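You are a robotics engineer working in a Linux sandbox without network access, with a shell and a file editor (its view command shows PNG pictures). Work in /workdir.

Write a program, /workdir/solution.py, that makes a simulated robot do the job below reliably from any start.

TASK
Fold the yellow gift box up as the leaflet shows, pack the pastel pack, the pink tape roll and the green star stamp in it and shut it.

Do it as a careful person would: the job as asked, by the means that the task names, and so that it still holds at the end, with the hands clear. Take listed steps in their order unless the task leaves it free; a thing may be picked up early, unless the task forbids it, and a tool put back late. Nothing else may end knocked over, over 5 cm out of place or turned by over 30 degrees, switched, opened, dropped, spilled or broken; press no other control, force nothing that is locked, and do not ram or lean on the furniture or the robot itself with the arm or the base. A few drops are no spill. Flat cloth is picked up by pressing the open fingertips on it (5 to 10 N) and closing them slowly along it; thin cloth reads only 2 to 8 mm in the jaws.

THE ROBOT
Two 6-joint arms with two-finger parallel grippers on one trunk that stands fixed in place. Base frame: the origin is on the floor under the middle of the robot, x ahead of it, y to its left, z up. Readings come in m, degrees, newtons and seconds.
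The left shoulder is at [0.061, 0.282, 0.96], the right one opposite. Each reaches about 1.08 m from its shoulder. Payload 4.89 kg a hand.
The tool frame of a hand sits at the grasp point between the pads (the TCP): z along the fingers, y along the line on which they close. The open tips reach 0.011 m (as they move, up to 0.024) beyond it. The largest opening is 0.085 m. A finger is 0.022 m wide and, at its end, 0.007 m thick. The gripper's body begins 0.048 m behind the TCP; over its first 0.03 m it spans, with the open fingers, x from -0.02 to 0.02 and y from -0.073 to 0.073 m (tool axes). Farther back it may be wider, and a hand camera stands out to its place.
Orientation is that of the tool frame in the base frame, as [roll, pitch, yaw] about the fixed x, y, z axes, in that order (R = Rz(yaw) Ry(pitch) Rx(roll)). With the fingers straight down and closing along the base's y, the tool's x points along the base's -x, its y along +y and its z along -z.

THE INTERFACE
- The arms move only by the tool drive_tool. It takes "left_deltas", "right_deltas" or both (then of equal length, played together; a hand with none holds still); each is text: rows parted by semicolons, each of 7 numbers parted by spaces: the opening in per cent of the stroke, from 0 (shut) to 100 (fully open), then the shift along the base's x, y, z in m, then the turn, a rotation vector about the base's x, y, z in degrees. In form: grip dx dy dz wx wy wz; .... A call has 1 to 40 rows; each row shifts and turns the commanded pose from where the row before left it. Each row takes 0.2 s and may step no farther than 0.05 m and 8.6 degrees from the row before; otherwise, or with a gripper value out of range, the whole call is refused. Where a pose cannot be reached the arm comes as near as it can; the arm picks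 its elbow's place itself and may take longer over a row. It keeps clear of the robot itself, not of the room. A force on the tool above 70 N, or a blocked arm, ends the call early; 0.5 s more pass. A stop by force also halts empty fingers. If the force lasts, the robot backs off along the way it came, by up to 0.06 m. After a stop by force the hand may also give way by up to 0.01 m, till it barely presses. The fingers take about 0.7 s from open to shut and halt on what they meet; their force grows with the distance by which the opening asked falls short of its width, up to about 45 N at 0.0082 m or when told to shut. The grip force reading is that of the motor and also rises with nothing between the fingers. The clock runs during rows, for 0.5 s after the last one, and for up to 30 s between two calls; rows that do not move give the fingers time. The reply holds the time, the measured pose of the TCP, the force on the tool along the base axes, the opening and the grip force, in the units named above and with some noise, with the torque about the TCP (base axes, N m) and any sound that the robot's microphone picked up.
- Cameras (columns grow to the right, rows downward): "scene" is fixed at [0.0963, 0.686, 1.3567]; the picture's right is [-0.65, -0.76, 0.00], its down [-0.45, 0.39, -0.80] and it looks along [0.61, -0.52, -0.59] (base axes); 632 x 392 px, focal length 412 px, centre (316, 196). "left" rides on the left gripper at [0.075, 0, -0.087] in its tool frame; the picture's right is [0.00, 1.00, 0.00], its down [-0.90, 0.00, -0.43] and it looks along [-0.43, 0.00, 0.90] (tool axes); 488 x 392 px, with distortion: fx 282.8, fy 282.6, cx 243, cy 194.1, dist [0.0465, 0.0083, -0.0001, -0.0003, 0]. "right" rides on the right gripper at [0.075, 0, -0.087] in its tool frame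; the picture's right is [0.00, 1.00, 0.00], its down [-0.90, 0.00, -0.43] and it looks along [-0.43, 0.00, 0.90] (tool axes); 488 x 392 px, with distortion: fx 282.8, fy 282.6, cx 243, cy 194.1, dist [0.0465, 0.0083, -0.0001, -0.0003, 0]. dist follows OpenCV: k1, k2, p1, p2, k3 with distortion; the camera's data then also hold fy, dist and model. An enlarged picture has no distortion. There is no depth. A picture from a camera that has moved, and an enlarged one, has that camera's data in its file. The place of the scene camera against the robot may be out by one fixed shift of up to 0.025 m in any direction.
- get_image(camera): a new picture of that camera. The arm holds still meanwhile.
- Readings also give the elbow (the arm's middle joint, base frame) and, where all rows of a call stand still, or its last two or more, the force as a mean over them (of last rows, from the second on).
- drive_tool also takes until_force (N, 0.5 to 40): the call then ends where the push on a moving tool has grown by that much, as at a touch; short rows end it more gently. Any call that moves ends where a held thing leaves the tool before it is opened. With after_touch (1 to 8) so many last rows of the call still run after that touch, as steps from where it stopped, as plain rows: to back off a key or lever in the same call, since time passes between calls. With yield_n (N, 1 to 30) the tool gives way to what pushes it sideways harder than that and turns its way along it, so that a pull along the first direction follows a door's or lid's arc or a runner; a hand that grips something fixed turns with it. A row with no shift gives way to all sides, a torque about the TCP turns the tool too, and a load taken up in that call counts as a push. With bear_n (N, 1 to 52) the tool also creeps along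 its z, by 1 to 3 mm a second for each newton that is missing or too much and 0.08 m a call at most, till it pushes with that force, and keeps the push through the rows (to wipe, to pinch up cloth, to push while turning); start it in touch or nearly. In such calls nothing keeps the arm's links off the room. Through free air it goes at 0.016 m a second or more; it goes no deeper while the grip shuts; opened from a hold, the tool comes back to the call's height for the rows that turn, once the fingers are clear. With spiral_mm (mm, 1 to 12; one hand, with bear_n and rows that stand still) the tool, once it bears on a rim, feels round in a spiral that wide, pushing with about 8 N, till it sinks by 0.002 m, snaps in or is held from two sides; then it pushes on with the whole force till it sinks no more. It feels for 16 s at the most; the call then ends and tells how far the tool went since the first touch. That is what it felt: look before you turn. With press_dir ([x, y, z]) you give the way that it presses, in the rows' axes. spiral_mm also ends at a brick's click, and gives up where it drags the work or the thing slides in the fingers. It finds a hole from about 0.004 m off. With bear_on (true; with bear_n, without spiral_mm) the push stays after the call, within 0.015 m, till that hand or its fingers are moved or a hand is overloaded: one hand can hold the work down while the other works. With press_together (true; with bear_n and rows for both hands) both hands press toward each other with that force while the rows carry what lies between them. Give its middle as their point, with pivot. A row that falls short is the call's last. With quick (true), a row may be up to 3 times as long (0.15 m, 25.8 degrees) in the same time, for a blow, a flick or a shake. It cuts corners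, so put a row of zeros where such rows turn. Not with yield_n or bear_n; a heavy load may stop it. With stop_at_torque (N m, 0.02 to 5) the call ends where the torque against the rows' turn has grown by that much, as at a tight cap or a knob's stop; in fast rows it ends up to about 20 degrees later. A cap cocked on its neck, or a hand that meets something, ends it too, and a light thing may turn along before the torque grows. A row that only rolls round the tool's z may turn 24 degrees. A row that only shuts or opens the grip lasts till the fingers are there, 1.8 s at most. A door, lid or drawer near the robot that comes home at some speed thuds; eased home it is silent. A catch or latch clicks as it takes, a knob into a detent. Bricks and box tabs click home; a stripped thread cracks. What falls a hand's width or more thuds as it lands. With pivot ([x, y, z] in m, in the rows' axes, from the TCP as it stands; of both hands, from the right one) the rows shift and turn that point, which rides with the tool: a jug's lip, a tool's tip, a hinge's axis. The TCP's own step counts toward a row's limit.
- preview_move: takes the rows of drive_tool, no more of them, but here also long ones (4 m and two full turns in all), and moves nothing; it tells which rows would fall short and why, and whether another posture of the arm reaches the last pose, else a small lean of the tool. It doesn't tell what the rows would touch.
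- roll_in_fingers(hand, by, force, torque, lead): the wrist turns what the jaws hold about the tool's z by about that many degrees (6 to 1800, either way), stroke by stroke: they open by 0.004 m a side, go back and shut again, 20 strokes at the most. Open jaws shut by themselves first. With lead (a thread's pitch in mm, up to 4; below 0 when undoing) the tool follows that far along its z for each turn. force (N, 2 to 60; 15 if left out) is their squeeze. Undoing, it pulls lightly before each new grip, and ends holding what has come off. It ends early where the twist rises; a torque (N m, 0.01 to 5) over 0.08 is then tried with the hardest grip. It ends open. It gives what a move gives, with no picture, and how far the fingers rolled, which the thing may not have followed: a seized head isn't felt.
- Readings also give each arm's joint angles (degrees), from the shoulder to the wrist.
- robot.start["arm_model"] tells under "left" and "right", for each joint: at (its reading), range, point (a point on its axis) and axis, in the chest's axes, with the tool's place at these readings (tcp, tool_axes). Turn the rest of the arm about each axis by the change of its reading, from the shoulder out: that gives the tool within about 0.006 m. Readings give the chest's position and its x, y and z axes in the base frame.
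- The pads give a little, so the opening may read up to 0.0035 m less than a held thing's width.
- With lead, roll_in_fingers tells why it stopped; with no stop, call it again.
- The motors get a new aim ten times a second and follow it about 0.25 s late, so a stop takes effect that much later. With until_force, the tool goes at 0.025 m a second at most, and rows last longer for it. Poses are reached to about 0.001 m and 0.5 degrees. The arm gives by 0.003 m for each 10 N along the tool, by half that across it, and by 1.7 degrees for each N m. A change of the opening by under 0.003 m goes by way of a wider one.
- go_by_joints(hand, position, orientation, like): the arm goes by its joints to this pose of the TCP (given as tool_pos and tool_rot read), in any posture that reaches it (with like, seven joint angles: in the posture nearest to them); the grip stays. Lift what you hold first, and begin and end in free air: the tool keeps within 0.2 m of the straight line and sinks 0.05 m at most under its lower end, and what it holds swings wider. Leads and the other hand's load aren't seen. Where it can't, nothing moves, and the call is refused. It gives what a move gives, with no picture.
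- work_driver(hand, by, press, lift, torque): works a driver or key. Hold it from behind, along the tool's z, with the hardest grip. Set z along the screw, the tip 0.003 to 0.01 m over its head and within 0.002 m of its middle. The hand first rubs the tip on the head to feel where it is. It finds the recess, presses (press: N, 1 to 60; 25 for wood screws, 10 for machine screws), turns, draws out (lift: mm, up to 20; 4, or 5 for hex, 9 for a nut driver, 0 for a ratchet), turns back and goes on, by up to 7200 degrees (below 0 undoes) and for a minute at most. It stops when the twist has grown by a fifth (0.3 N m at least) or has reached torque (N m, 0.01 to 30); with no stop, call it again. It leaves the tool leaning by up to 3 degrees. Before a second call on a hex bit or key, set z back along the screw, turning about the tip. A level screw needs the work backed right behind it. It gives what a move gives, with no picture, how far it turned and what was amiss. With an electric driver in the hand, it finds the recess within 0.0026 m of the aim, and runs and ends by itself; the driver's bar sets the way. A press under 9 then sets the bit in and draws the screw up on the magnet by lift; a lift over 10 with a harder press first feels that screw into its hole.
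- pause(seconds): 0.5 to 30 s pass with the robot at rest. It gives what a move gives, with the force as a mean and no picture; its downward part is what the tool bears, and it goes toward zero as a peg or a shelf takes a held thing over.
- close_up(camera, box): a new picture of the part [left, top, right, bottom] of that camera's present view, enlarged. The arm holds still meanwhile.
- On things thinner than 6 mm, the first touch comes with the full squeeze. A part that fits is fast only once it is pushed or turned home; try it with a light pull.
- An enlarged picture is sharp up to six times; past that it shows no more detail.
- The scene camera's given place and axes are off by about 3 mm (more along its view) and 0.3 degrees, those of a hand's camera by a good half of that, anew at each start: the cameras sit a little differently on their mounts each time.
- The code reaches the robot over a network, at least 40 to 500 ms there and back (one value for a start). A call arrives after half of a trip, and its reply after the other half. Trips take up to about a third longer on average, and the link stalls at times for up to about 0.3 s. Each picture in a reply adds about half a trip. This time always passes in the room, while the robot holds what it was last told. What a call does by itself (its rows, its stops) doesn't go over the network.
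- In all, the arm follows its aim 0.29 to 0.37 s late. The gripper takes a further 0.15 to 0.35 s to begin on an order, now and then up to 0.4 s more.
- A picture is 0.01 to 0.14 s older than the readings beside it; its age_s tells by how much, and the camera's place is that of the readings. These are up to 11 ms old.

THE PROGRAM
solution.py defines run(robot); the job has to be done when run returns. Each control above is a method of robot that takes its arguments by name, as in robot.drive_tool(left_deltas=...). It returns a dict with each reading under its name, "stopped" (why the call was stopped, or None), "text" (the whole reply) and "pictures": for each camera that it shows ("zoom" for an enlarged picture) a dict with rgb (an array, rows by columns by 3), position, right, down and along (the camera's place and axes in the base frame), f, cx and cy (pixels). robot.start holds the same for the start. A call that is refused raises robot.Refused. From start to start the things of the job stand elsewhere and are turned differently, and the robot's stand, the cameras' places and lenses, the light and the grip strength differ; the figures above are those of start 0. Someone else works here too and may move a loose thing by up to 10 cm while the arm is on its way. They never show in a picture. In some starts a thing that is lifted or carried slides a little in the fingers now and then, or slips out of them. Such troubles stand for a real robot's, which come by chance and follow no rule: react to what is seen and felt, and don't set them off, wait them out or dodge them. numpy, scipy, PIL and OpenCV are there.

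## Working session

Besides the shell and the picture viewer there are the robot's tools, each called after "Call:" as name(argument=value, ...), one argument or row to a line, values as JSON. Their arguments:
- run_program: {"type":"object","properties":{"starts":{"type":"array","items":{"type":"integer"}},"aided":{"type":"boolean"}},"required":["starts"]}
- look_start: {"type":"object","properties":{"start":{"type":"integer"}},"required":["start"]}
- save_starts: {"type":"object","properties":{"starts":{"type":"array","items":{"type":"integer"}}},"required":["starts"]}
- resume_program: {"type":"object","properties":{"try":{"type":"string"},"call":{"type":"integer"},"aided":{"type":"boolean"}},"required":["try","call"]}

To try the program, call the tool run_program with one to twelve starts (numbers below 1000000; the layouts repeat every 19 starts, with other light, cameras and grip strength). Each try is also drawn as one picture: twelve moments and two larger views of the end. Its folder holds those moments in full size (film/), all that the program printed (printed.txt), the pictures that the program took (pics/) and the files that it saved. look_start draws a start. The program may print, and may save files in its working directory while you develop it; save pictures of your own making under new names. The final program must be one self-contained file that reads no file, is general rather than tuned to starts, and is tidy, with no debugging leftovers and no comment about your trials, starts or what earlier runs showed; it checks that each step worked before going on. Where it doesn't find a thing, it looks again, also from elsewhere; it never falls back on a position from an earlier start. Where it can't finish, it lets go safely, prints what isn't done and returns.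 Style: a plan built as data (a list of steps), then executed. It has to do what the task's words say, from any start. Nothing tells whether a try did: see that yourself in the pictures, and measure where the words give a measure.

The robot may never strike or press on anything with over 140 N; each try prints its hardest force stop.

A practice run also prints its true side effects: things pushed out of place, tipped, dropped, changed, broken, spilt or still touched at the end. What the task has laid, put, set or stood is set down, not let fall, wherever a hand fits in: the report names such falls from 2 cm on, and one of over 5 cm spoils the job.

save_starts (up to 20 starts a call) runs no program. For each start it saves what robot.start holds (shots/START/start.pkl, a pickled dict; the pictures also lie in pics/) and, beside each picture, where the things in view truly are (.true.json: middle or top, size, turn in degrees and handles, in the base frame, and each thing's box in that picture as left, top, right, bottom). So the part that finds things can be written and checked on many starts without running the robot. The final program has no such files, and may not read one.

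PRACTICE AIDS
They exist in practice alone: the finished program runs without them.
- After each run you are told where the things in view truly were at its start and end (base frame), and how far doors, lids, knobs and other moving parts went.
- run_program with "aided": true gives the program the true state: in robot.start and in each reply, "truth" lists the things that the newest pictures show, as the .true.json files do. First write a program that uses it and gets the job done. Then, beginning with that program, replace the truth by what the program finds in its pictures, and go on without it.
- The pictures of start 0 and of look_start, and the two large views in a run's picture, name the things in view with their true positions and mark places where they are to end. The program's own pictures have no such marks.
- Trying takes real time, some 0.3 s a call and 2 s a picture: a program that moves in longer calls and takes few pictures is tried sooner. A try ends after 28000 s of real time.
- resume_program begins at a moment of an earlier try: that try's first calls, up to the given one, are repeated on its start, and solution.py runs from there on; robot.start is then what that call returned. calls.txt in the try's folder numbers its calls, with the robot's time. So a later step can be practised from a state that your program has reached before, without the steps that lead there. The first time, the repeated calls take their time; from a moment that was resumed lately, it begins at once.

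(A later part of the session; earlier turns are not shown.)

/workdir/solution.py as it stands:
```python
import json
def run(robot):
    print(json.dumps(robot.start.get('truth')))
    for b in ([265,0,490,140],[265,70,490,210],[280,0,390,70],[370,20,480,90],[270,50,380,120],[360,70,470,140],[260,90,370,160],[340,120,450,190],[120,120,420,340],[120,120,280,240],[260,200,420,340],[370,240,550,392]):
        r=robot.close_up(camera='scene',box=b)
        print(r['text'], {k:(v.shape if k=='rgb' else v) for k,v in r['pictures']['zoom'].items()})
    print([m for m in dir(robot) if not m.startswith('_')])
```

Call:
run_program(
  starts=[5],
  aided=true,
)

```text
start 5: the program ran to its end; ended at 6 s after 12 calls; force stops 0; side effects: none; picture: runs/002_start5/film.png
truly, at the start (base frame, m): yellow gift box middle [0.68, 0.185, 0.741], turned 0.0 degrees; pastel pack middle [0.695, -0.135, 0.754], turned 87.0 degrees; yellow gift box inside top [0.68, 0.187, 0.743], turned 0.0 degrees; pink tape roll middle [0.787, -0.13, 0.754], turned 81.0 degrees; green star stamp middle [0.843, -0.177, 0.755], turned 69.0 degrees; yellow gift box left side middle [0.553, 0.186, 0.741], turned to 0.0 degrees (shut 90.0, open 0.0); yellow gift box left back ear middle [0.553, 0.307, 0.741], turned to 0.0 degrees (shut 90.0, open 0.0); yellow gift box back wall middle [0.68, 0.308, 0.741], turned to -0.0 degrees (shut 90.0, open 0.0); wooden board middle [0.759, -0.145, 0.745], turned 81.0 degrees; yellow gift box left front ear middle [0.553, 0.063, 0.741], turned to -0.0 degrees (shut 90.0, open 0.0); yellow gift box front wall middle [0.68, 0.063, 0.741], turned to -0.0 degrees (shut 90.0, open 0.0); yellow gift box left lid wing middle [0.563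, 0.428, 0.741], turned to 0.0 degrees (shut 90.0, open 0.0); yellow gift box lid middle [0.68, 0.425, 0.741], turned to 0.0 degrees (shut 90.0, open 0.0); yellow gift box right side middle [0.807, 0.185, 0.741], turned to 0.0 degrees (shut 90.0, open 0.0); yellow gift box right back ear middle [0.807, 0.307, 0.741], turned to 0.0 degrees (shut 90.0, open 0.0); yellow gift box wall top middle [0.68, 0.034, 0.741], turned to -0.0 degrees (shut 90.0, open 0.0)
truly, at the end (base frame, m): yellow gift box middle [0.68, 0.185, 0.741], turned 0.0 degrees; pastel pack middle [0.695, -0.135, 0.754], turned 87.0 degrees; yellow gift box inside top [0.68, 0.187, 0.743], turned 0.0 degrees; pink tape roll middle [0.787, -0.13, 0.754], turned 81.0 degrees; green star stamp middle [0.843, -0.177, 0.755], turned 69.0 degrees; yellow gift box left side middle [0.553, 0.186, 0.741], turned to 0.0 degrees (shut 90.0, open 0.0); yellow gift box left back ear middle [0.553, 0.307, 0.741], turned to 0.0 degrees (shut 90.0, open 0.0); yellow gift box back wall middle [0.68, 0.308, 0.741], turned to -0.0 degrees (shut 90.0, open 0.0); wooden board middle [0.759, -0.145, 0.745], turned 81.0 degrees; yellow gift box left front ear middle [0.553, 0.063, 0.741], turned to -0.0 degrees (shut 90.0, open 0.0); yellow gift box front wall middle [0.68, 0.063, 0.741], turned to -0.0 degrees (shut 90.0, open 0.0); yellow gift box left lid wing middle [0.563, 0.428, 0.741], turned to 0.0 degrees (shut 90.0, open 0.0); yellow gift box lid middle [0.68, 0.425, 0.741], turned to 0.0 degrees (shut 90.0, open 0.0); yellow gift box right side middle [0.807, 0.185, 0.741], turned to 0.0 degrees (shut 90.0, open 0.0); yellow gift box right back ear middle [0.807, 0.307, 0.741], turned to 0.0 degrees (shut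 90.0, open 0.0); yellow gift box wall top middle [0.68, 0.034, 0.741], turned to -0.0 degrees (shut 90.0, open 0.0)
truly, parts that move: yellow gift box left side turns from 90 (shut) to 0 (open) degrees: 0 at the start, 0 to 0 on the way, 0 at the end; yellow gift box left back ear turns from 90 (shut) to 0 (open) degrees: 0 at the start, 0 to 0 on the way, 0 at the end; yellow gift box back wall turns from 90 (shut) to 0 (open) degrees: -0 at the start, -0 to -0 on the way, -0 at the end; yellow gift box left front ear turns from 90 (shut) to 0 (open) degrees: -0 at the start, -0 to -0 on the way, -0 at the end; yellow gift box front wall turns from 90 (shut) to 0 (open) degrees: -0 at the start, -0 to -0 on the way, -0 at the end; yellow gift box left lid wing turns from 90 (shut) to 0 (open) degrees: 0 at the start, 0 to 0 on the way, 0 at the end; yellow gift box lid turns from 90 (shut) to 0 (open) degrees: 0 at the start, 0 to 0 on the way, 0 at the end; yellow gift box right side turns from 90 (shut) to 0 (open) degrees: 0 at the start, 0 to 0 on the way, 0 at the end
 0.053, 'rgb': (392, 632, 3)}
5.60 times; it has an f, cx and cy of its own {'position': array([ 0.2516, -0.2886,  1.5277]), 'right': array([ 0.665 , -0.7469,  0.    ]), 'down': array([-0.5458, -0.486 , -0.6826]), 'along': array([ 0.5098,  0.4539, -0.7308]), 'f': 3015.6, 'cx': 265.6, 'cy': 817.6, 'age_s': 0.051, 'rgb': (392, 632, 3)}
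5.60 times; it has an f, cx and cy of its own {'position': array([ 0.2516, -0.2886,  1.5277]), 'right': array([ 0.665 , -0.7469,  0.    ]), 'down': array([-0.5458, -0.486 , -0.6826]), 'along': array([ 0.5098,  0.4539, -0.7308]), 'f': 3015.6, 'cx': -238.4, 'cy': 705.6, 'age_s': 0.039, 'rgb': (392, 632, 3)}
5.60 times; it has an f, cx and cy of its own {'position': array([ 0.2516, -0.2886,  1.5277]), 'right': array([ 0.665 , -0.7469,  0.    ]), 'down': array([-0.5458, -0.486 , -0.6826]), 'along': array([ 0.5098,  0.4539, -0.7308]), 'f': 3015.6, 'cx': 321.6, 'cy': 593.6, 'age_s': 0.023, 'rgb': (392, 632, 3)}
5.60 times; it has an f, cx and cy of its own {'position': array([ 0.2516, -0.2886,  1.5277]), 'right': array([ 0.665 , -0.7469,  0.    ]), 'down': array([-0.5458, -0.486 , -0.6826]), 'along': array([ 0.5098,  0.4539, -0.7308]), 'f': 3015.6, 'cx': -126.4, 'cy': 425.6, 'age_s': 0.031, 'rgb': (392, 632, 3)}
1.78 times; it has an f, cx and cy of its own {'position': array([ 0.2516, -0.2886,  1.5277]), 'right': array([ 0.665 , -0.7469,  0.    ]), 'down': array([-0.5458, -0.486 , -0.6826]), 'along': array([ 0.5098,  0.4539, -0.7308]), 'f': 959.5, 'cx': 398.0, 'cy': 135.4, 'age_s': 0.029, 'rgb': (392, 632, 3)}
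3.27 times; it has an f, cx and cy of its own {'position': array([ 0.2516, -0.2886,  1.5277]), 'right': array([ 0.665 , -0.7469,  0.    ]), 'down': array([-0.5458, -0.486 , -0.6826]), 'along': array([ 0.5098,  0.4539, -0.7308]), 'f': 1759.1, 'cx': 694.9, 'cy': 248.3, 'age_s': 0.05, 'rgb': (392, 632, 3)}
2.80 times; it has an f, cx and cy of its own {'position': array([ 0.2516, -0.2886,  1.5277]), 'right': array([ 0.665 , -0.7469,  0.    ]), 'down': array([-0.5458, -0.486 , -0.6826]), 'along': array([ 0.5098,  0.4539, -0.7308]), 'f': 1507.8, 'cx': 248.8, 'cy': -11.2, 'age_s': 0.038, 'rgb': (392, 632, 3)}
2.58 times; it has an f, cx and cy of its own {'position': array([ 0.2516, -0.2886,  1.5277]), 'right': array([ 0.665 , -0.7469,  0.    ]), 'down': array([-0.5458, -0.486 , -0.6826]), 'along': array([ 0.5098,  0.4539, -0.7308]), 'f': 1388.8, 'cx': -55.4, 'cy': -113.5, 'age_s': 0.036, 'rgb': (392, 632, 3)}
['Refused', 'start']
```

```bash
cd /workdir; ls runs/002_start5 runs/002_start5/*/; head -c 5000 runs/002_start5/printed.txt; cat > mont.py <<'E'
import sys
from PIL import Image
out=sys.argv[1]; n=int(sys.argv[2]); fs=sys.argv[3:]
ims=[Image.open(f).convert('RGB') for f in fs]
W=max(i.width for i in ims);H=max(i.height for i in ims)
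m=Image.new('RGB',(W*n,H*((len(ims)+n-1)//n)))
for k,i in enumerate(ims): m.paste(i,((k%n)*W,(k//n)*H))
m.save(out)
E
cd runs/002_start5/pics; ls *zoom.png; python3 ../../../mont.py ../../../tmp/a.png 3 $(ls *zoom.png | sed -n 3,8p);  python3 ../../../mont.py ../../../tmp/b.png 2 $(ls *zoom.png | sed -n 9,12p)
```

```text
runs/002_start5:
calls.txt
film
film.png
pics
printed.txt
solution.py

runs/002_start5/film/:
00_0s.png
01_0s.png
02_0s.png
03_6s.png
04_6s.png
05_6s.png
06_6s.png
07_6s.png
08_6s.png
09_6s.png
10_6s.png
11_6s.png

runs/002_start5/pics/:
000_left.json
000_left.png
000_right.json
000_right.png
000_scene.json
000_scene.png
001_zoom.json
001_zoom.png
002_zoom.json
002_zoom.png
003_zoom.json
003_zoom.png
004_zoom.json
004_zoom.png
005_zoom.json
005_zoom.png
006_zoom.json
006_zoom.png
007_zoom.json
007_zoom.png
008_zoom.json
008_zoom.png
009_zoom.json
009_zoom.png
010_zoom.json
010_zoom.png
011_zoom.json
011_zoom.png
013_zoom.json
013_zoom.png
[{"name": "yellow gift box", "centre": [0.68, 0.185, 0.741], "size": [0.203, 0.193, 0.003], "yaw": 0.0, "tilt": 0, "foot_top_z": [0.74, 0.743]}, {"name": "pastel pack", "centre": [0.695, -0.135, 0.754], "size": [0.05, 0.09, 0.016], "yaw": 87.0, "tilt": 0, "foot_top_z": [0.746, 0.762]}, {"name": "yellow gift box inside", "top": [0.68, 0.187, 0.743], "size": [0.176, 0.156], "yaw": 0.0}, {"name": "pink tape roll", "centre": [0.787, -0.13, 0.754], "size": [0.044, 0.044, 0.016], "yaw": 81.0, "tilt": 0, "foot_top_z": [0.746, 0.762]}, {"name": "green star stamp", "centre": [0.843, -0.177, 0.755], "size": [0.03, 0.04, 0.018], "yaw": 69.0, "tilt": 0, "foot_top_z": [0.746, 0.764]}, {"name": "yellow gift box left side", "centre": [0.553, 0.186, 0.741], "moves": "turns", "axis": [0.0, 1.0, 0.0], "pivot": [0.578, 0.186, 0.741], "now":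 0.0, "shut_open": [90.0, 0.0]}, {"name": "yellow gift box left back ear", "centre": [0.553, 0.307, 0.741], "handles": [[0.563, 0.329, 0.741]], "moves": "turns", "axis": [1.0, 0.0, 0.0], "pivot": [0.552, 0.279, 0.741], "now": 0.0, "shut_open": [90.0, 0.0]}, {"name": "yellow gift box back wall", "centre": [0.68, 0.308, 0.741], "moves": "turns", "axis": [1.0, 0.0, 0.0], "pivot": [0.68, 0.282, 0.741], "now": -0.0, "shut_open": [90.0, 0.0]}, {"name": "wooden board", "centre": [0.759, -0.145, 0.745], "size": [0.14, 0.26, 0.01], "yaw": 81.0, "tilt": 0, "foot_top_z": [0.74, 0.75]}, {"name": "yellow gift box left front ear", "centre": [0.553, 0.063, 0.741], "handles": [[0.563, 0.04, 0.741]], "moves": "turns", "axis": [-1.0, 0.0, 0.0], "pivot": [0.552, 0.092, 0.741], "now": -0.0, "shut_open": [90.0, 0.0]}, {"name": "yellow gift box front wall", "centre": [0.68, 0.063, 0.741], "moves": "turns", "axis": [-1.0, 0.0, 0.0], "pivot": [0.68, 0.089, 0.741], "now": -0.0, "shut_open": [90.0, 0.0]}, {"name": "yellow gift box left lid wing", "centre": [0.563, 0.428, 0.741], "handles": [[0.548, 0.44, 0.741]], "moves": "turns", "axis": [0.0, 1.0, 0.0], "pivot": [0.583, 0.425, 0.741], "now": 0.0, "shut_open": [90.0, 0.0]}, {"name": "yellow gift box lid", "centre": [0.68, 0.425, 0.741], "moves": "turns", "axis": [1.0, 0.0, 0.0], "pivot": [0.68, 0.333, 0.741], "now": 0.0, "shut_open": [90.0, 0.0]}, {"name": "yellow gift box right side", "centre": [0.807, 0.185, 0.741], "moves": "turns", "axis": [0.0, -1.0, 0.0], "pivot": [0.781, 0.185, 0.741], "now": 0.0, "shut_open": [90.0, 0.0]}, {"name": "yellow gift box right back ear", "centre": [0.807, 0.307, 0.741], "handles": [[0.803, 0.329, 0.741]], "moves": "turns", "axis": [1.0, 0.0, 0.0], "pivot": [0.808, 0.278, 0.741], "now": 0.0, "shut_open": [90.0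, 0.0]}, {"name": "yellow gift box wall top", "centre": [0.68, 0.034, 0.741], "moves": "turns", "axis": [-1.0, 0.0, 0.0], "pivot": [0.68, 0.038, 0.741], "now": -0.0, "shut_open": [90.0, 0.0]}]
2.80 times; it has an f, cx and cy of its own {'position': array([ 0.2516, -0.2886,  1.5277]), 'right': array([ 0.665 , -0.7469,  0.    ]), 'down': array([-0.5458, -0.486 , -0.6826]), 'along': array([ 0.5098,  0.4539, -0.7308]), 'f': 1507.8, 'cx': 143.8, 'cy': 548.8, 'age_s': 0.026, 'rgb': (392, 632, 3)}
2.80 times; it has an f, cx and cy of its own {'position': array([ 0.2516, -0.2886,  1.5277]), 'right': array([ 0.665 , -0.7469,  0.    ]), 'down': array([-0.5458, -0.486 , -0.6826]), 'along': array([ 0.5098,  0.4539, -0.7308]), 'f': 1507.8, 'cx': 143.8, 'cy': 352.8, 'age_s': 0.034, 'rgb': (392, 632, 3)}
5.60 times; it has an f, cx and cy of its own {'position': array([ 0.2516, -0.2886,  1.5277]), 'right': array([ 0.665 , -0.7469,  0.    ]), 'down': array([-0.5458, -0.486 , -0.6826]), 'along': array([ 0.5098,  0.4539, -0.7308]), 'f': 3015.6, 'cx': 209.6, 'cy': 1097.6, 'age_s': 0.056, 'rgb': (392, 632, 3)}
5.60 times; it has an f, cx and cy of its own {'position': array([ 0.2516, -0.2886,  1.5277]), 'right': array([ 0.665 , -0.7469,  0.    ]), 'down': array([-0.5458, -0.486 , -0.6826]), 'along': array([ 0.5098,  0.4539, -0.7308]), 'f': 3015.6, 'cx': -294.4, 'cy': 985.6, 'age_s': 0.053, 'rgb': (392, 632, 3)}
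5.60 times; it has an f, cx and cy of its own {'position': array([ 0.2516, -0.2886,  1.5277]), 'right': array([ 0.665 , -0.7469,  0.    ]), 'down': array([-0.5458, -0.486 , -0.6826]), 'along': array([ 0.5098,  0.4539, -0.7308]), 'f': 3015.6, 'cx': 265.6, 'cy': 817.6, 'age_s': 0.051, 'rgb': (392, 632, 3)}
5.60 times; it has an f, cx and cy of its own {'position': array([ 0.2516, -0.2886,  1.5277]), 'right': array([ 0.665 , -0.7469,  0.    ]), 'down': array([-0.5458, -0.486 , -0.6826]), 'along': array([ 0.5098,  0.4539, -0.7308]), 'f': 3015.6, 'cx': -238.4, 'cy': 705.6, 'age_s': 0.039, 'rgb': (392, 632, 3)}
5.60 times; it has an f, cx and cy of its own {'position': array([ 0.2516, -0.2886,  1.5277]), 'right': array([ 0.665 , -0.7469,  0.    ]), 'down': array([-0.5458, -0.486 , -0.6826]), 'along': array([ 0.5098,  0.4539, -0.7308]), 'f': 3015.6, 'cx': 321.6, 'cy': 593.6, 'age_s': 0.023, 'rgb': (392, 632, 3)}
5.60 times; it has an f, cx a001_zoom.png
002_zoom.png
003_zoom.png
004_zoom.png
005_zoom.png
006_zoom.png
007_zoom.png
008_zoom.png
009_zoom.png
010_zoom.png
011_zoom.png
013_zoom.png
```

View /workdir/tmp/a.png

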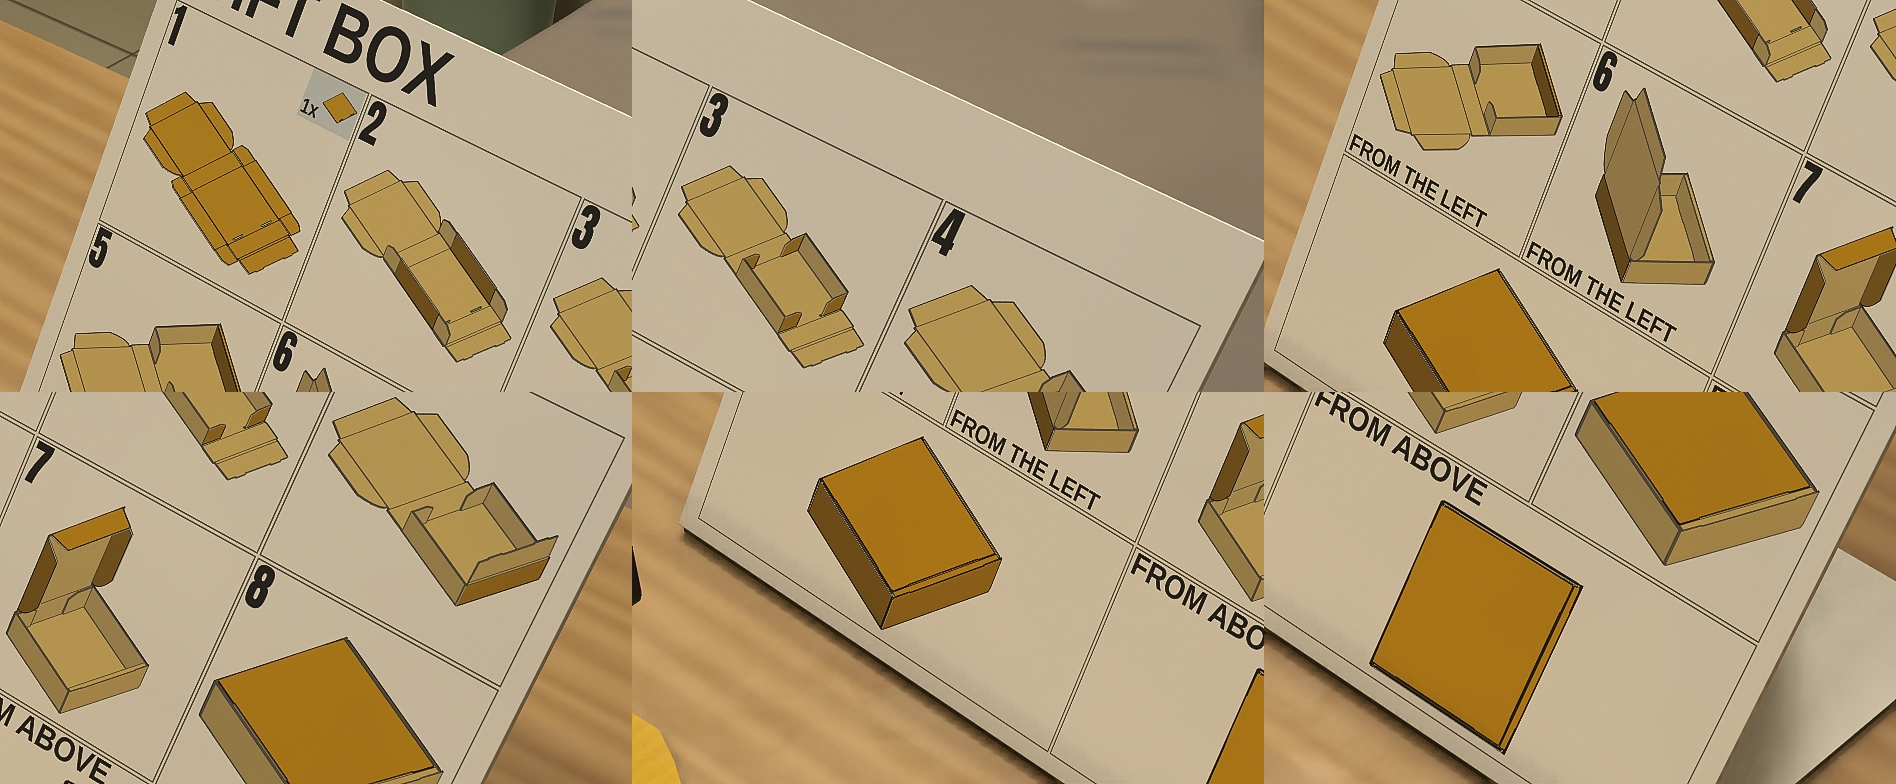

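View /workdir/tmp/b.png

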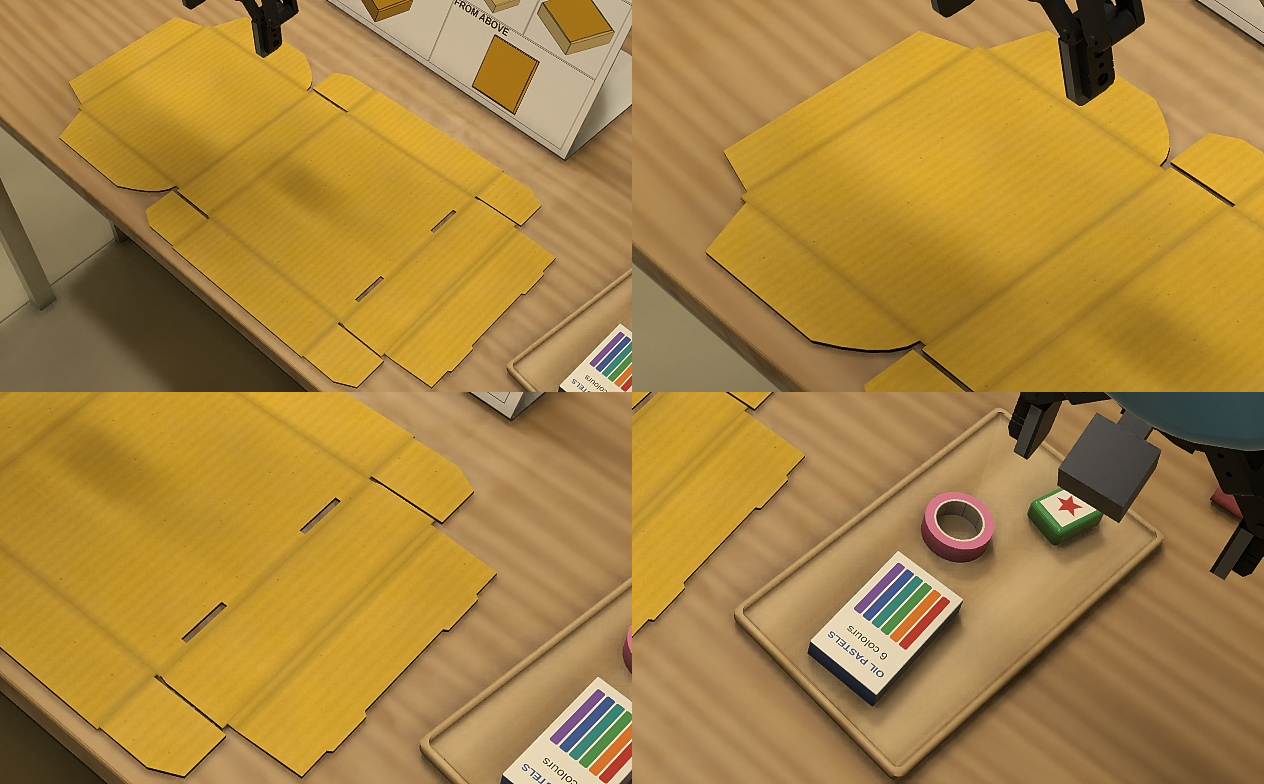

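```bash
cd /workdir; cat > rect.py <<'E'
import json,numpy as np,cv2
def load(fn):
    c=json.load(open(fn.replace('.png','.json'))); c['rgb']=cv2.imread(fn)[:,:,::-1].copy()
    for k in ('position','right','down','along'): c[k]=np.array(c[k])
    return c
def project(c,P):
    d=P-c['position']; z=d@c['along']; x=d@c['right']/z; y=d@c['down']/z
    if 'dist' in c:
        k1,k2,p1,p2,k3=c['dist']; r=x*x+y*y; g=1+k1*r+k2*r*r+k3*r**3
        x,y=x*g+2*p1*x*y+p2*(r+2*x*x), y*g+p1*(r+2*y*y)+2*p2*x*y
    return np.stack([c['f']*x+c['cx'],c.get('fy',c['f'])*y+c['cy']],-1)
def rect(c,o,yaw,ur,vr,res,z):
    u=np.arange(ur[0],ur[1],res);v=np.arange(vr[1],vr[0],-res)
    U,V=np.meshgrid(u,v);a=np.radians(yaw)
    P=np.stack([o[0]+U*np.cos(a)-V*np.sin(a),o[1]+U*np.sin(a)+V*np.cos(a),U*0+z],-1)
    p=project(c,P).astype(np.float32)
    return cv2.remap(c['rgb'],p[...,0]-.5,p[...,1]-.5,cv2.INTER_CUBIC)
E
python3 -c "
from rect import *
c=load('runs/002_start5/pics/009_zoom.png')
im=rect(c,(0.68,0.185),0,(-.18,.18),(-.24,.42),0.0005,0.743)
im=np.ascontiguousarray(im)
for u in range(-18,19,2):
    x=int((u/100+.18)/.0005); cv2.line(im,(x,0),(x,12),(0,0,255),1); cv2.putText(im,str(u),(x-8,25),0,.35,(0,0,255))
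for v in range(-24,43,2):
    y=int((.42-v/100)/.0005); cv2.line(im,(0,y),(12,y),(0,0,255),1); cv2.putText(im,str(v),(14,y+4),0,.35,(0,0,255))
cv2.imwrite('tmp/a.png',im[:,:,::-1])
"
python3 - <<'E'
import json,numpy as np,collections
D=collections.defaultdict(list)
for s in range(19):
    d={}
    for c in ['scene','left','right']:
        for t in json.load(open(f'/workdir/shots/{s}/pics/000_{c}.true.json'))['things']: d[t['name']]=t
    b=d['yellow gift box'];a=np.radians(b['yaw']);R=np.array([[np.cos(a),np.sin(a)],[-np.sin(a),np.cos(a)]])
    for n,t in d.items():
        if 'pivot' in t:
            D[n].append(np.r_[R@(np.array(t['pivot'][:2])-b['centre'][:2]),R@(np.array(t['centre'][:2])-b['centre'][:2]),R@np.array(t['axis'][:2]),t['shut_open']])
for n,v in D.items(): print(n,len(v),np.round(np.mean(v,0)*[1e3,1e3,1e3,1e3,1,1,1,1],1))
E
```

```text
yellow gift box left side 19 [-101.7    0.2 -127.2    0.3    0.     1.    90.     0. ]
yellow gift box left back ear 19 [-127.8   93.5 -126.9  122.     1.    -0.    90.     0. ]
yellow gift box back wall 19 [ 1.000e-01  9.660e+01  2.000e-01  1.224e+02  1.000e+00 -0.000e+00
  9.000e+01  0.000e+00]
yellow gift box left front ear 18 [-127.9  -93.1 -127.3 -122.2   -1.     0.    90.     0. ]
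yellow gift box left lid wing 18 [ -96.7  239.5 -116.8  242.9    0.     1.    90.     0. ]
yellow gift box front wall 16 [  -0.2  -96.4   -0.4 -122.3   -1.     0.    90.     0. ]
yellow gift box lid 13 [ 2.000e-01  1.476e+02  4.000e-01  2.393e+02  1.000e+00 -0.000e+00
  9.000e+01  0.000e+00]
yellow gift box right side 9 [101.3  -0.4 127.2  -0.6  -0.   -1.   90.    0. ]
yellow gift box wall top 15 [  -0.3 -147.5   -0.3 -151.1   -1.     0.    90.     0. ]
yellow gift box right back ear 8 [127.9  92.9 127.2 121.5   1.   -0.   90.    0. ]
yellow gift box inner wall 10 [  -0.2 -154.4   -0.5 -179.7   -1.     0.    90.     0. ]
yellow gift box right front ear 2 [ 126.9  -94.4  125.7 -123.7   -1.     0.    90.     0. ]
yellow gift box lid flap 4 [  1.  330.2   1.2 351.6   1.   -0.   90.    0. ]
yellow gift box right lid wing 3 [ 97.8 238.3 118.  241.8  -0.   -1.   90.    0. ]
```

View /workdir/tmp/a.png

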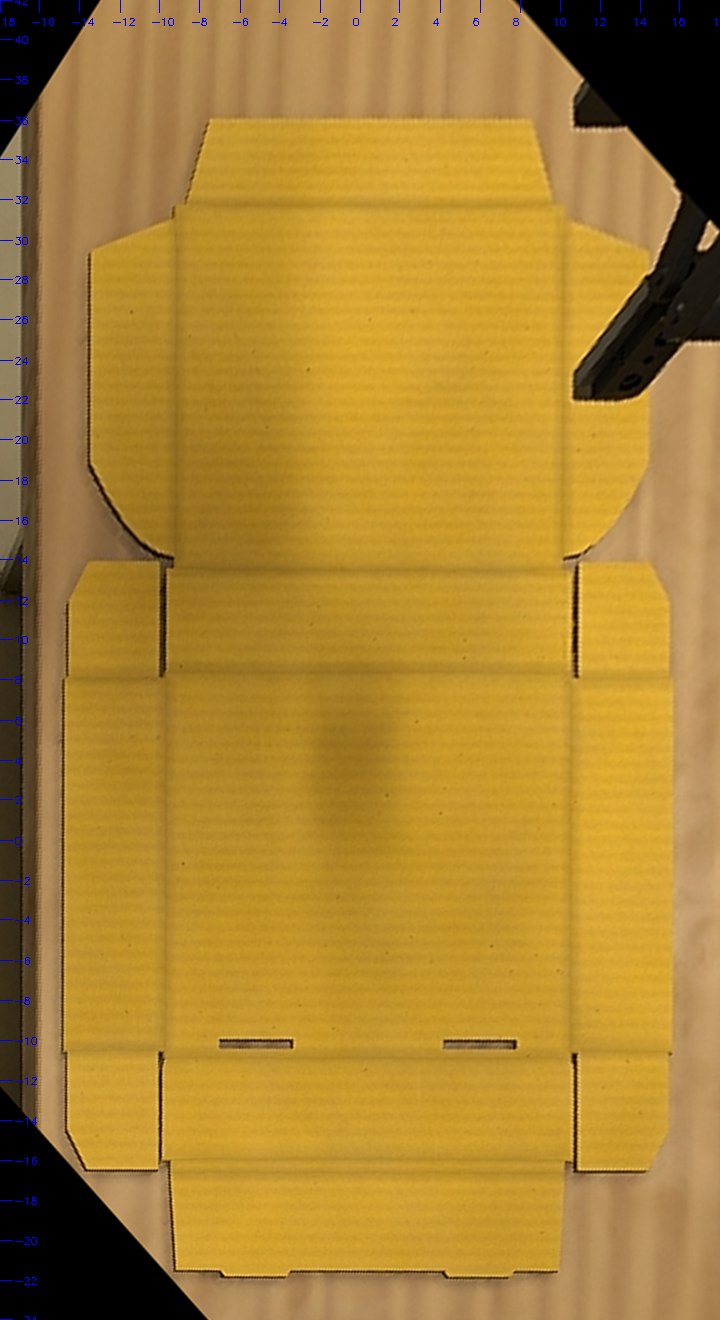

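```bash
cd /workdir
cat > lib.py <<'E'
import time, json
import numpy as np
from scipy.spatial.transform import Rotation as Rot

def unit(v):
    v = np.asarray(v, float); return v/np.linalg.norm(v)
def rot(axis, deg):
    return Rot.from_rotvec(unit(axis)*np.radians(deg)).as_matrix()
def aim(z, x):
    z = unit(z); x = np.asarray(x, float); x = unit(x-z*(x@z))
    return np.column_stack([x, np.cross(z, x), z])
def rv(R): return np.degrees(Rot.from_matrix(R).as_rotvec())
V = lambda *a: np.array(a, float)
np.set_printoptions(precision=1, suppress=True, linewidth=170)

class Rig:
    def __init__(s, robot):
        s.robot = robot; s.p = {}; s.R = {}; s.g = {}; s.ang = {}; s.things = {}
        s.take(robot.start)
        for h in ('left', 'right'):
            s.sync(h); s.g[h] = min(100, max(0, round(s.r[h+'_gripper_width']/0.085*100)))
            if s.g[h] < 3: s.g[h] = 0
        s.t0 = time.time()
    def take(s, r):
        s.r = r
        for t in r.get('truth') or []:
            s.things[t['name']] = t
            if 'now' in t: s.ang[t['name'][16:]] = (t['now'], r.get('t'))
            if t['name'] == 'yellow gift box': s.boxt = t
    def meas(s, h):
        return np.array(s.r[h+'_tool_pos'])*1e3, Rot.from_euler('xyz', s.r[h+'_tool_rot'], degrees=True).as_matrix()
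    def sync(s, h): s.p[h], s.R[h] = s.meas(h)
    def setbox(s, c=None, yaw=None):
        if c is None: c, yaw = np.array(s.boxt['centre'])*1e3, s.boxt['yaw']
        s.o = V(c[0], c[1], 740); s.B = rot((0, 0, 1), yaw)
    def pose(s, tip, z=(0, 0, -1), x=(-1, 0, 0), at=(0, 0, 24), g=None):
        R = s.B@aim(z, x)
        return (s.o+s.B@V(*tip)-R@V(*at), R, g)
    def rows(s, h, way, step, turn):
        p, R, g = s.p[h], s.R[h], s.g[h]; out = []
        for w in way:
            p1, R1, g1 = w[:3]; g1 = g if g1 is None else g1
            a = rv(R1@R.T); n = max(1, int(np.ceil(max(np.linalg.norm(p1-p)/(w[3] if len(w) > 3 else step), np.linalg.norm(a)/turn))))
            out += [np.r_[g1, (p1-p)/n, a/n]]*n
            p, R, g = p1, R1, g1
        return out
    def go(s, left=None, right=None, step=45, turn=8, say='', preview=False, **kw):
        rows = {h: s.rows(h, w, step, turn) for h, w in (('left', left), ('right', right)) if w}
        n = max(len(r) for r in rows.values())
        for h in rows: rows[h] += [np.r_[rows[h][-1][0], np.zeros(6)]]*(n-len(rows[h]))
        for k in range(0, n, 40):
            args = {h+'_deltas': '; '.join('%.1f %.5f %.5f %.5f %.3f %.3f %.3f' % (r[0], *(r[1:4]/1e3), *r[4:]) for r in rr[k:k+40]) for h, rr in rows.items()}
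            if preview:
                print('PREVIEW', say, s.robot.preview_move(**args)['text']); return
            s.take(s.robot.drive_tool(**args, **kw))
            for h, rr in rows.items():
                for r in rr[k:k+40]:
                    s.p[h] = s.p[h]+r[1:4]; s.R[h] = Rot.from_rotvec(np.radians(r[4:])).as_matrix()@s.R[h]; s.g[h] = r[0]
            s.log(say, rows)
            if s.r['stopped'] or kw:
                for h in rows: s.sync(h)
                if s.r['stopped']: break
        return s.r
    def log(s, say, hands=('left', 'right')):
        r = s.r; out = '[%s] t=%.1f rt=%.0f' % (say, r['t'], time.time()-s.t0)
        for h in ('left', 'right'):
            p, R = s.meas(h)
            out += ' | %s tip%s F%s' % (h[0], s.B.T@(p+R@V(0, 0, 24)-s.o), s.B.T@V(*r[h+'_contact_force']))
            if h in hands: out += ' err%s w%.1f' % (s.B.T@(p-s.p[h]), r[h+'_gripper_width']*1e3)
        extra = [l for l in r['text'].split('\n') if not l.startswith(('left_', 'right_', 't:', 'chest'))]
        print(out, extra if extra else '', r['stopped'] or '')
    def look(s, cam='scene', zoom=None):
        r = s.robot.close_up(camera=cam, box=zoom) if zoom else s.robot.get_image(camera=cam)
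        for t in r.get('truth') or []:
            if t['name'] == 'yellow gift box': s.boxt = t; print('   box', t['centre'], t['yaw'], t['tilt'], end=' ')
        print('  ', {t['name'][16:]: t['now'] for t in r.get('truth') or [] if 'now' in t and abs(t['now']) > .5})
        return r
E
cat > mk.sh <<'E'
#!/bin/bash
cat lib.py "$@" > solution.py; python3 -m py_compile solution.py
E
chmod +x mk.sh; mkdir -p ex
cat > ex/e1.py <<'E'
def run(robot):
    s=Rig(robot); s.setbox(); P=s.pose
    s.go(left=[P((0,125,100),g=0),P((0,125,12))], right=[P((-163,-50,200),x=(0,-1,0),g=0),P((-163,-50,10),x=(0,-1,0))],say='approach')
    print(s.r['text'], list(s.r['pictures']), list(s.r))
    s.go(left=[P((0,125,-3))],until_force=3,say='touch')
    print(s.r['text'])
    s.go(left=[(s.p['left'],s.R['left'],0)]*5,bear_n=20,bear_on=True,say='bear')
    s.go(right=[P((-163,-50,-3),x=(0,-1,0))],step=2,until_force=2,say='table')
    s.go(right=[(s.p['right'],s.R['right'],0)]*3,say='still')
    s.go(right=[(s.p['right']+V(0,0,1),s.R['right'],0)]*3,say='up1')
    s.go(right=[(s.p['right']+V(10,0,0),s.R['right'],0)],step=1,until_force=4,say='edge')
    s.go(right=[(s.p['right'],s.R['right'],0)]*3,say='still')
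    s.look('scene',[150,150,420,340])
    p0=s.p['right']; R=s.R['right']
    for a0,a1 in ((0,10),(10,25),(25,45)):
        s.go(right=[(p0+V(51*(1-np.cos(np.radians(a))),0,51*np.sin(np.radians(min(a,25)))),R,0) for a in np.linspace(a0,a1,5)[1:]],say='lift%d'%a1)
        s.look('scene',[150,150,420,340])
E
./mk.sh ex/e1.py
```

```text
(no output)
```

Call:
run_program(
  starts=[5],
  aided=true,
)

```text
start 5: the program ran to its end; ended at 25 s after 15 calls; force stops 0; side effects: gift box back is still touched; picture: runs/003_start5/film.png
truly, at the start (base frame, m): yellow gift box middle [0.68, 0.185, 0.741], turned 0.0 degrees; pastel pack middle [0.695, -0.135, 0.754], turned 87.0 degrees; yellow gift box inside top [0.68, 0.187, 0.743], turned 0.0 degrees; pink tape roll middle [0.787, -0.13, 0.754], turned 81.0 degrees; green star stamp middle [0.843, -0.177, 0.755], turned 69.0 degrees; yellow gift box left side middle [0.553, 0.186, 0.741], turned to 0.0 degrees (shut 90.0, open 0.0); yellow gift box left back ear middle [0.553, 0.307, 0.741], turned to 0.0 degrees (shut 90.0, open 0.0); yellow gift box back wall middle [0.68, 0.308, 0.741], turned to -0.0 degrees (shut 90.0, open 0.0); wooden board middle [0.759, -0.145, 0.745], turned 81.0 degrees; yellow gift box left front ear middle [0.553, 0.063, 0.741], turned to -0.0 degrees (shut 90.0, open 0.0); yellow gift box front wall middle [0.68, 0.063, 0.741], turned to -0.0 degrees (shut 90.0, open 0.0); yellow gift box left lid wing middle [0.563, 0.428, 0.741], turned to 0.0 degrees (shut 90.0, open 0.0); yellow gift box lid middle [0.68, 0.425, 0.741], turned to 0.0 degrees (shut 90.0, open 0.0); yellow gift box right side middle [0.807, 0.185, 0.741], turned to 0.0 degrees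 (shut 90.0, open 0.0); yellow gift box right back ear middle [0.807, 0.307, 0.741], turned to 0.0 degrees (shut 90.0, open 0.0); yellow gift box wall top middle [0.68, 0.034, 0.741], turned to -0.0 degrees (shut 90.0, open 0.0)
truly, at the end (base frame, m): yellow gift box middle [0.68, 0.185, 0.741], turned 0.0 degrees; pastel pack middle [0.695, -0.135, 0.754], turned 87.0 degrees; yellow gift box inside top [0.68, 0.187, 0.743], turned 0.0 degrees; pink tape roll middle [0.787, -0.13, 0.754], turned 81.0 degrees; green star stamp middle [0.843, -0.177, 0.755], turned 69.0 degrees; yellow gift box back wall middle [0.68, 0.308, 0.741], turned to -0.0 degrees (shut 90.0, open 0.0); yellow gift box left side middle [0.553, 0.186, 0.741], turned to 0.0 degrees (shut 90.0, open 0.0); yellow gift box left front ear middle [0.553, 0.063, 0.742], turned to 0.0 degrees (shut 90.0, open 0.0); yellow gift box lid middle [0.68, 0.425, 0.742], turned to 0.1 degrees (shut 90.0, open 0.0); yellow gift box left back ear middle [0.553, 0.307, 0.742], turned to 0.1 degrees (shut 90.0, open 0.0); yellow gift box right back ear middle [0.807, 0.307, 0.742], turned to 0.0 degrees (shut 90.0, open 0.0); yellow gift box front wall middle [0.68, 0.063, 0.742], turned to -0.0 degrees (shut 90.0, open 0.0); yellow gift box left lid wing middle [0.563, 0.428, 0.742], turned to 0.0 degrees (shut 90.0, open 0.0); yellow gift box right lid wing middle [0.798, 0.428, 0.742], turned to 0.0 degrees (shut 90.0, open 0.0); yellow gift box wall top middle [0.68, 0.034, 0.742], turned to -0.0 degrees (shut 90.0, open 0.0); yellow gift box right side middle [0.807, 0.185, 0.742], turned to 0.0 degrees (shut 90.0, open 0.0)
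truly, parts that move: yellow gift box left side turns from 90 (shut) to 0 (open) degrees: 0 at the start, 0 to 0 on the way, 0 at the end; yellow gift box left back ear turns from 90 (shut) to 0 (open) degrees: 0 at the start, 0 to 0.1 on the way, 0.1 at the end; yellow gift box back wall turns from 90 (shut) to 0 (open) degrees: -0 at the start, -0 to -0 on the way, -0 at the end; yellow gift box left front ear turns from 90 (shut) to 0 (open) degrees: -0 at the start, -0 to -0 on the way, 0 at the end; yellow gift box front wall turns from 90 (shut) to 0 (open) degrees: -0 at the start, -0 to -0 on the way, -0 at the end; yellow gift box left lid wing turns from 90 (shut) to 0 (open) degrees: 0 at the start, 0 to 0 on the way, 0 at the end; yellow gift box lid turns from 90 (shut) to 0 (open) degrees: 0 at the start, 0 to 0.1 on the way, 0.1 at the end; yellow gift box right side turns from 90 (shut) to 0 (open) degrees: 0 at the start, 0 to 0 on the way, 0 at the end
70.0, -170.0]"] 
[table] t=10.3 rt=15 | l tip[ -0.8 125.6   2.3] F[-5.2  1.4 19.2] | r tip[-164.8  -49.3    0.1] F[ 0.9 -0.1 -0.4] err[-1.8  0.7  3.1] w0.1 ["right joints allow a turn about the tool's z of: [220.0, -120.0]", "stopped in row 7 (right hand): the force on the tool changed by as much as was asked; the commanded pose now lies on the row's line, as far along as the tool got"] stopped in row 7 (right hand): the force on the tool changed by as much as was asked; the commanded pose now lies on the row's line, as far along as the tool got
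[still] t=12.0 rt=17 | l tip[ -0.8 125.6   2.3] F[-6.1 -0.2 19.9] | r tip[-164.7  -49.2    0.3] F[-0.2 -0.1  0.1] err[0.1 0.1 0.2] w0.1 ["right joints allow a turn about the tool's z of: [220.0, -120.0]"] 
[up1] t=13.5 rt=20 | l tip[ -0.8 125.6   2.3] F[-4.6 -0.2 18.7] | r tip[-164.7  -49.2    0.3] F[ 0.3  0.3 -0.2] err[ 0.1  0.1 -0.8] w0.1 ["right joints allow a turn about the tool's z of: [220.0, -120.0]"] 
[edge] t=16.4 rt=25 | l tip[ -0.8 125.6   2.3] F[-5.4  0.7 19.9] | r tip[-156.1  -48.8    2.4] F[ 0.9 -0.9  1.8] err[-1.4  0.5  1.3] w0.1 ["right joints allow a turn about the tool's z of: [220.0, -120.0]", "stopped in row 10 (right hand): the force on the tool changed by as much as was asked; the commanded pose now lies on the row's line, as far along as the tool got"] stopped in row 10 (right hand): the force on the tool changed by as much as was asked; the commanded pose now lies on the row's line, as far along as the tool got
[still] t=18.0 rt=28 | l tip[ -0.8 125.6   2.3] F[-4.9 -0.2 19.3] | r tip[-156.1  -48.8    2.3] F[ 0.6 -0.4  4. ] err[ 0.   0.  -0.1] w0.1 ["right joints allow a turn about the tool's z of: [220.0, -120.0]"] 
   box [0.68, 0.185, 0.741] 0.0 0    {}
[lift10] t=20.2 rt=33 | l tip[ -0.8 125.6   2.3] F[-3.9  1.9 20.4] | r tip[-156.   -48.6    9.2] F[ 0.2  0.1 -0.1] err[-0.6  0.2 -2.1] w0.1 ["right joints allow a turn about the tool's z of: [220.0, -120.0]"] 
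   box [0.68, 0.185, 0.741] 0.0 0    {}
[lift25] t=22.6 rt=38 | l tip[ -0.7 125.6   2.3] F[-5.5  0.4 19.5] | r tip[-152.2  -48.9   22.4] F[ 0.3  0.1 -0.7] err[-0.8 -0.1 -1.6] w0.1 ["right joints allow a turn about the tool's z of: [220.0, -120.0]"] 
   box [0.68, 0.185, 0.741] 0.0 0    {}
[lift45] t=24.8 rt=43 | l tip[ -0.7 125.6   2.3] F[-5.2  0.1 20.7] | r tip[-141.8  -48.8   22.5] F[ 0.2 -0.1 -0.1] err[-0.5  0.  -1.5] w0.1 ["right joints allow a turn about the tool's z of: [220.0, -120.0]"] 
   box [0.68, 0.185, 0.741] 0.0 0    {}
```

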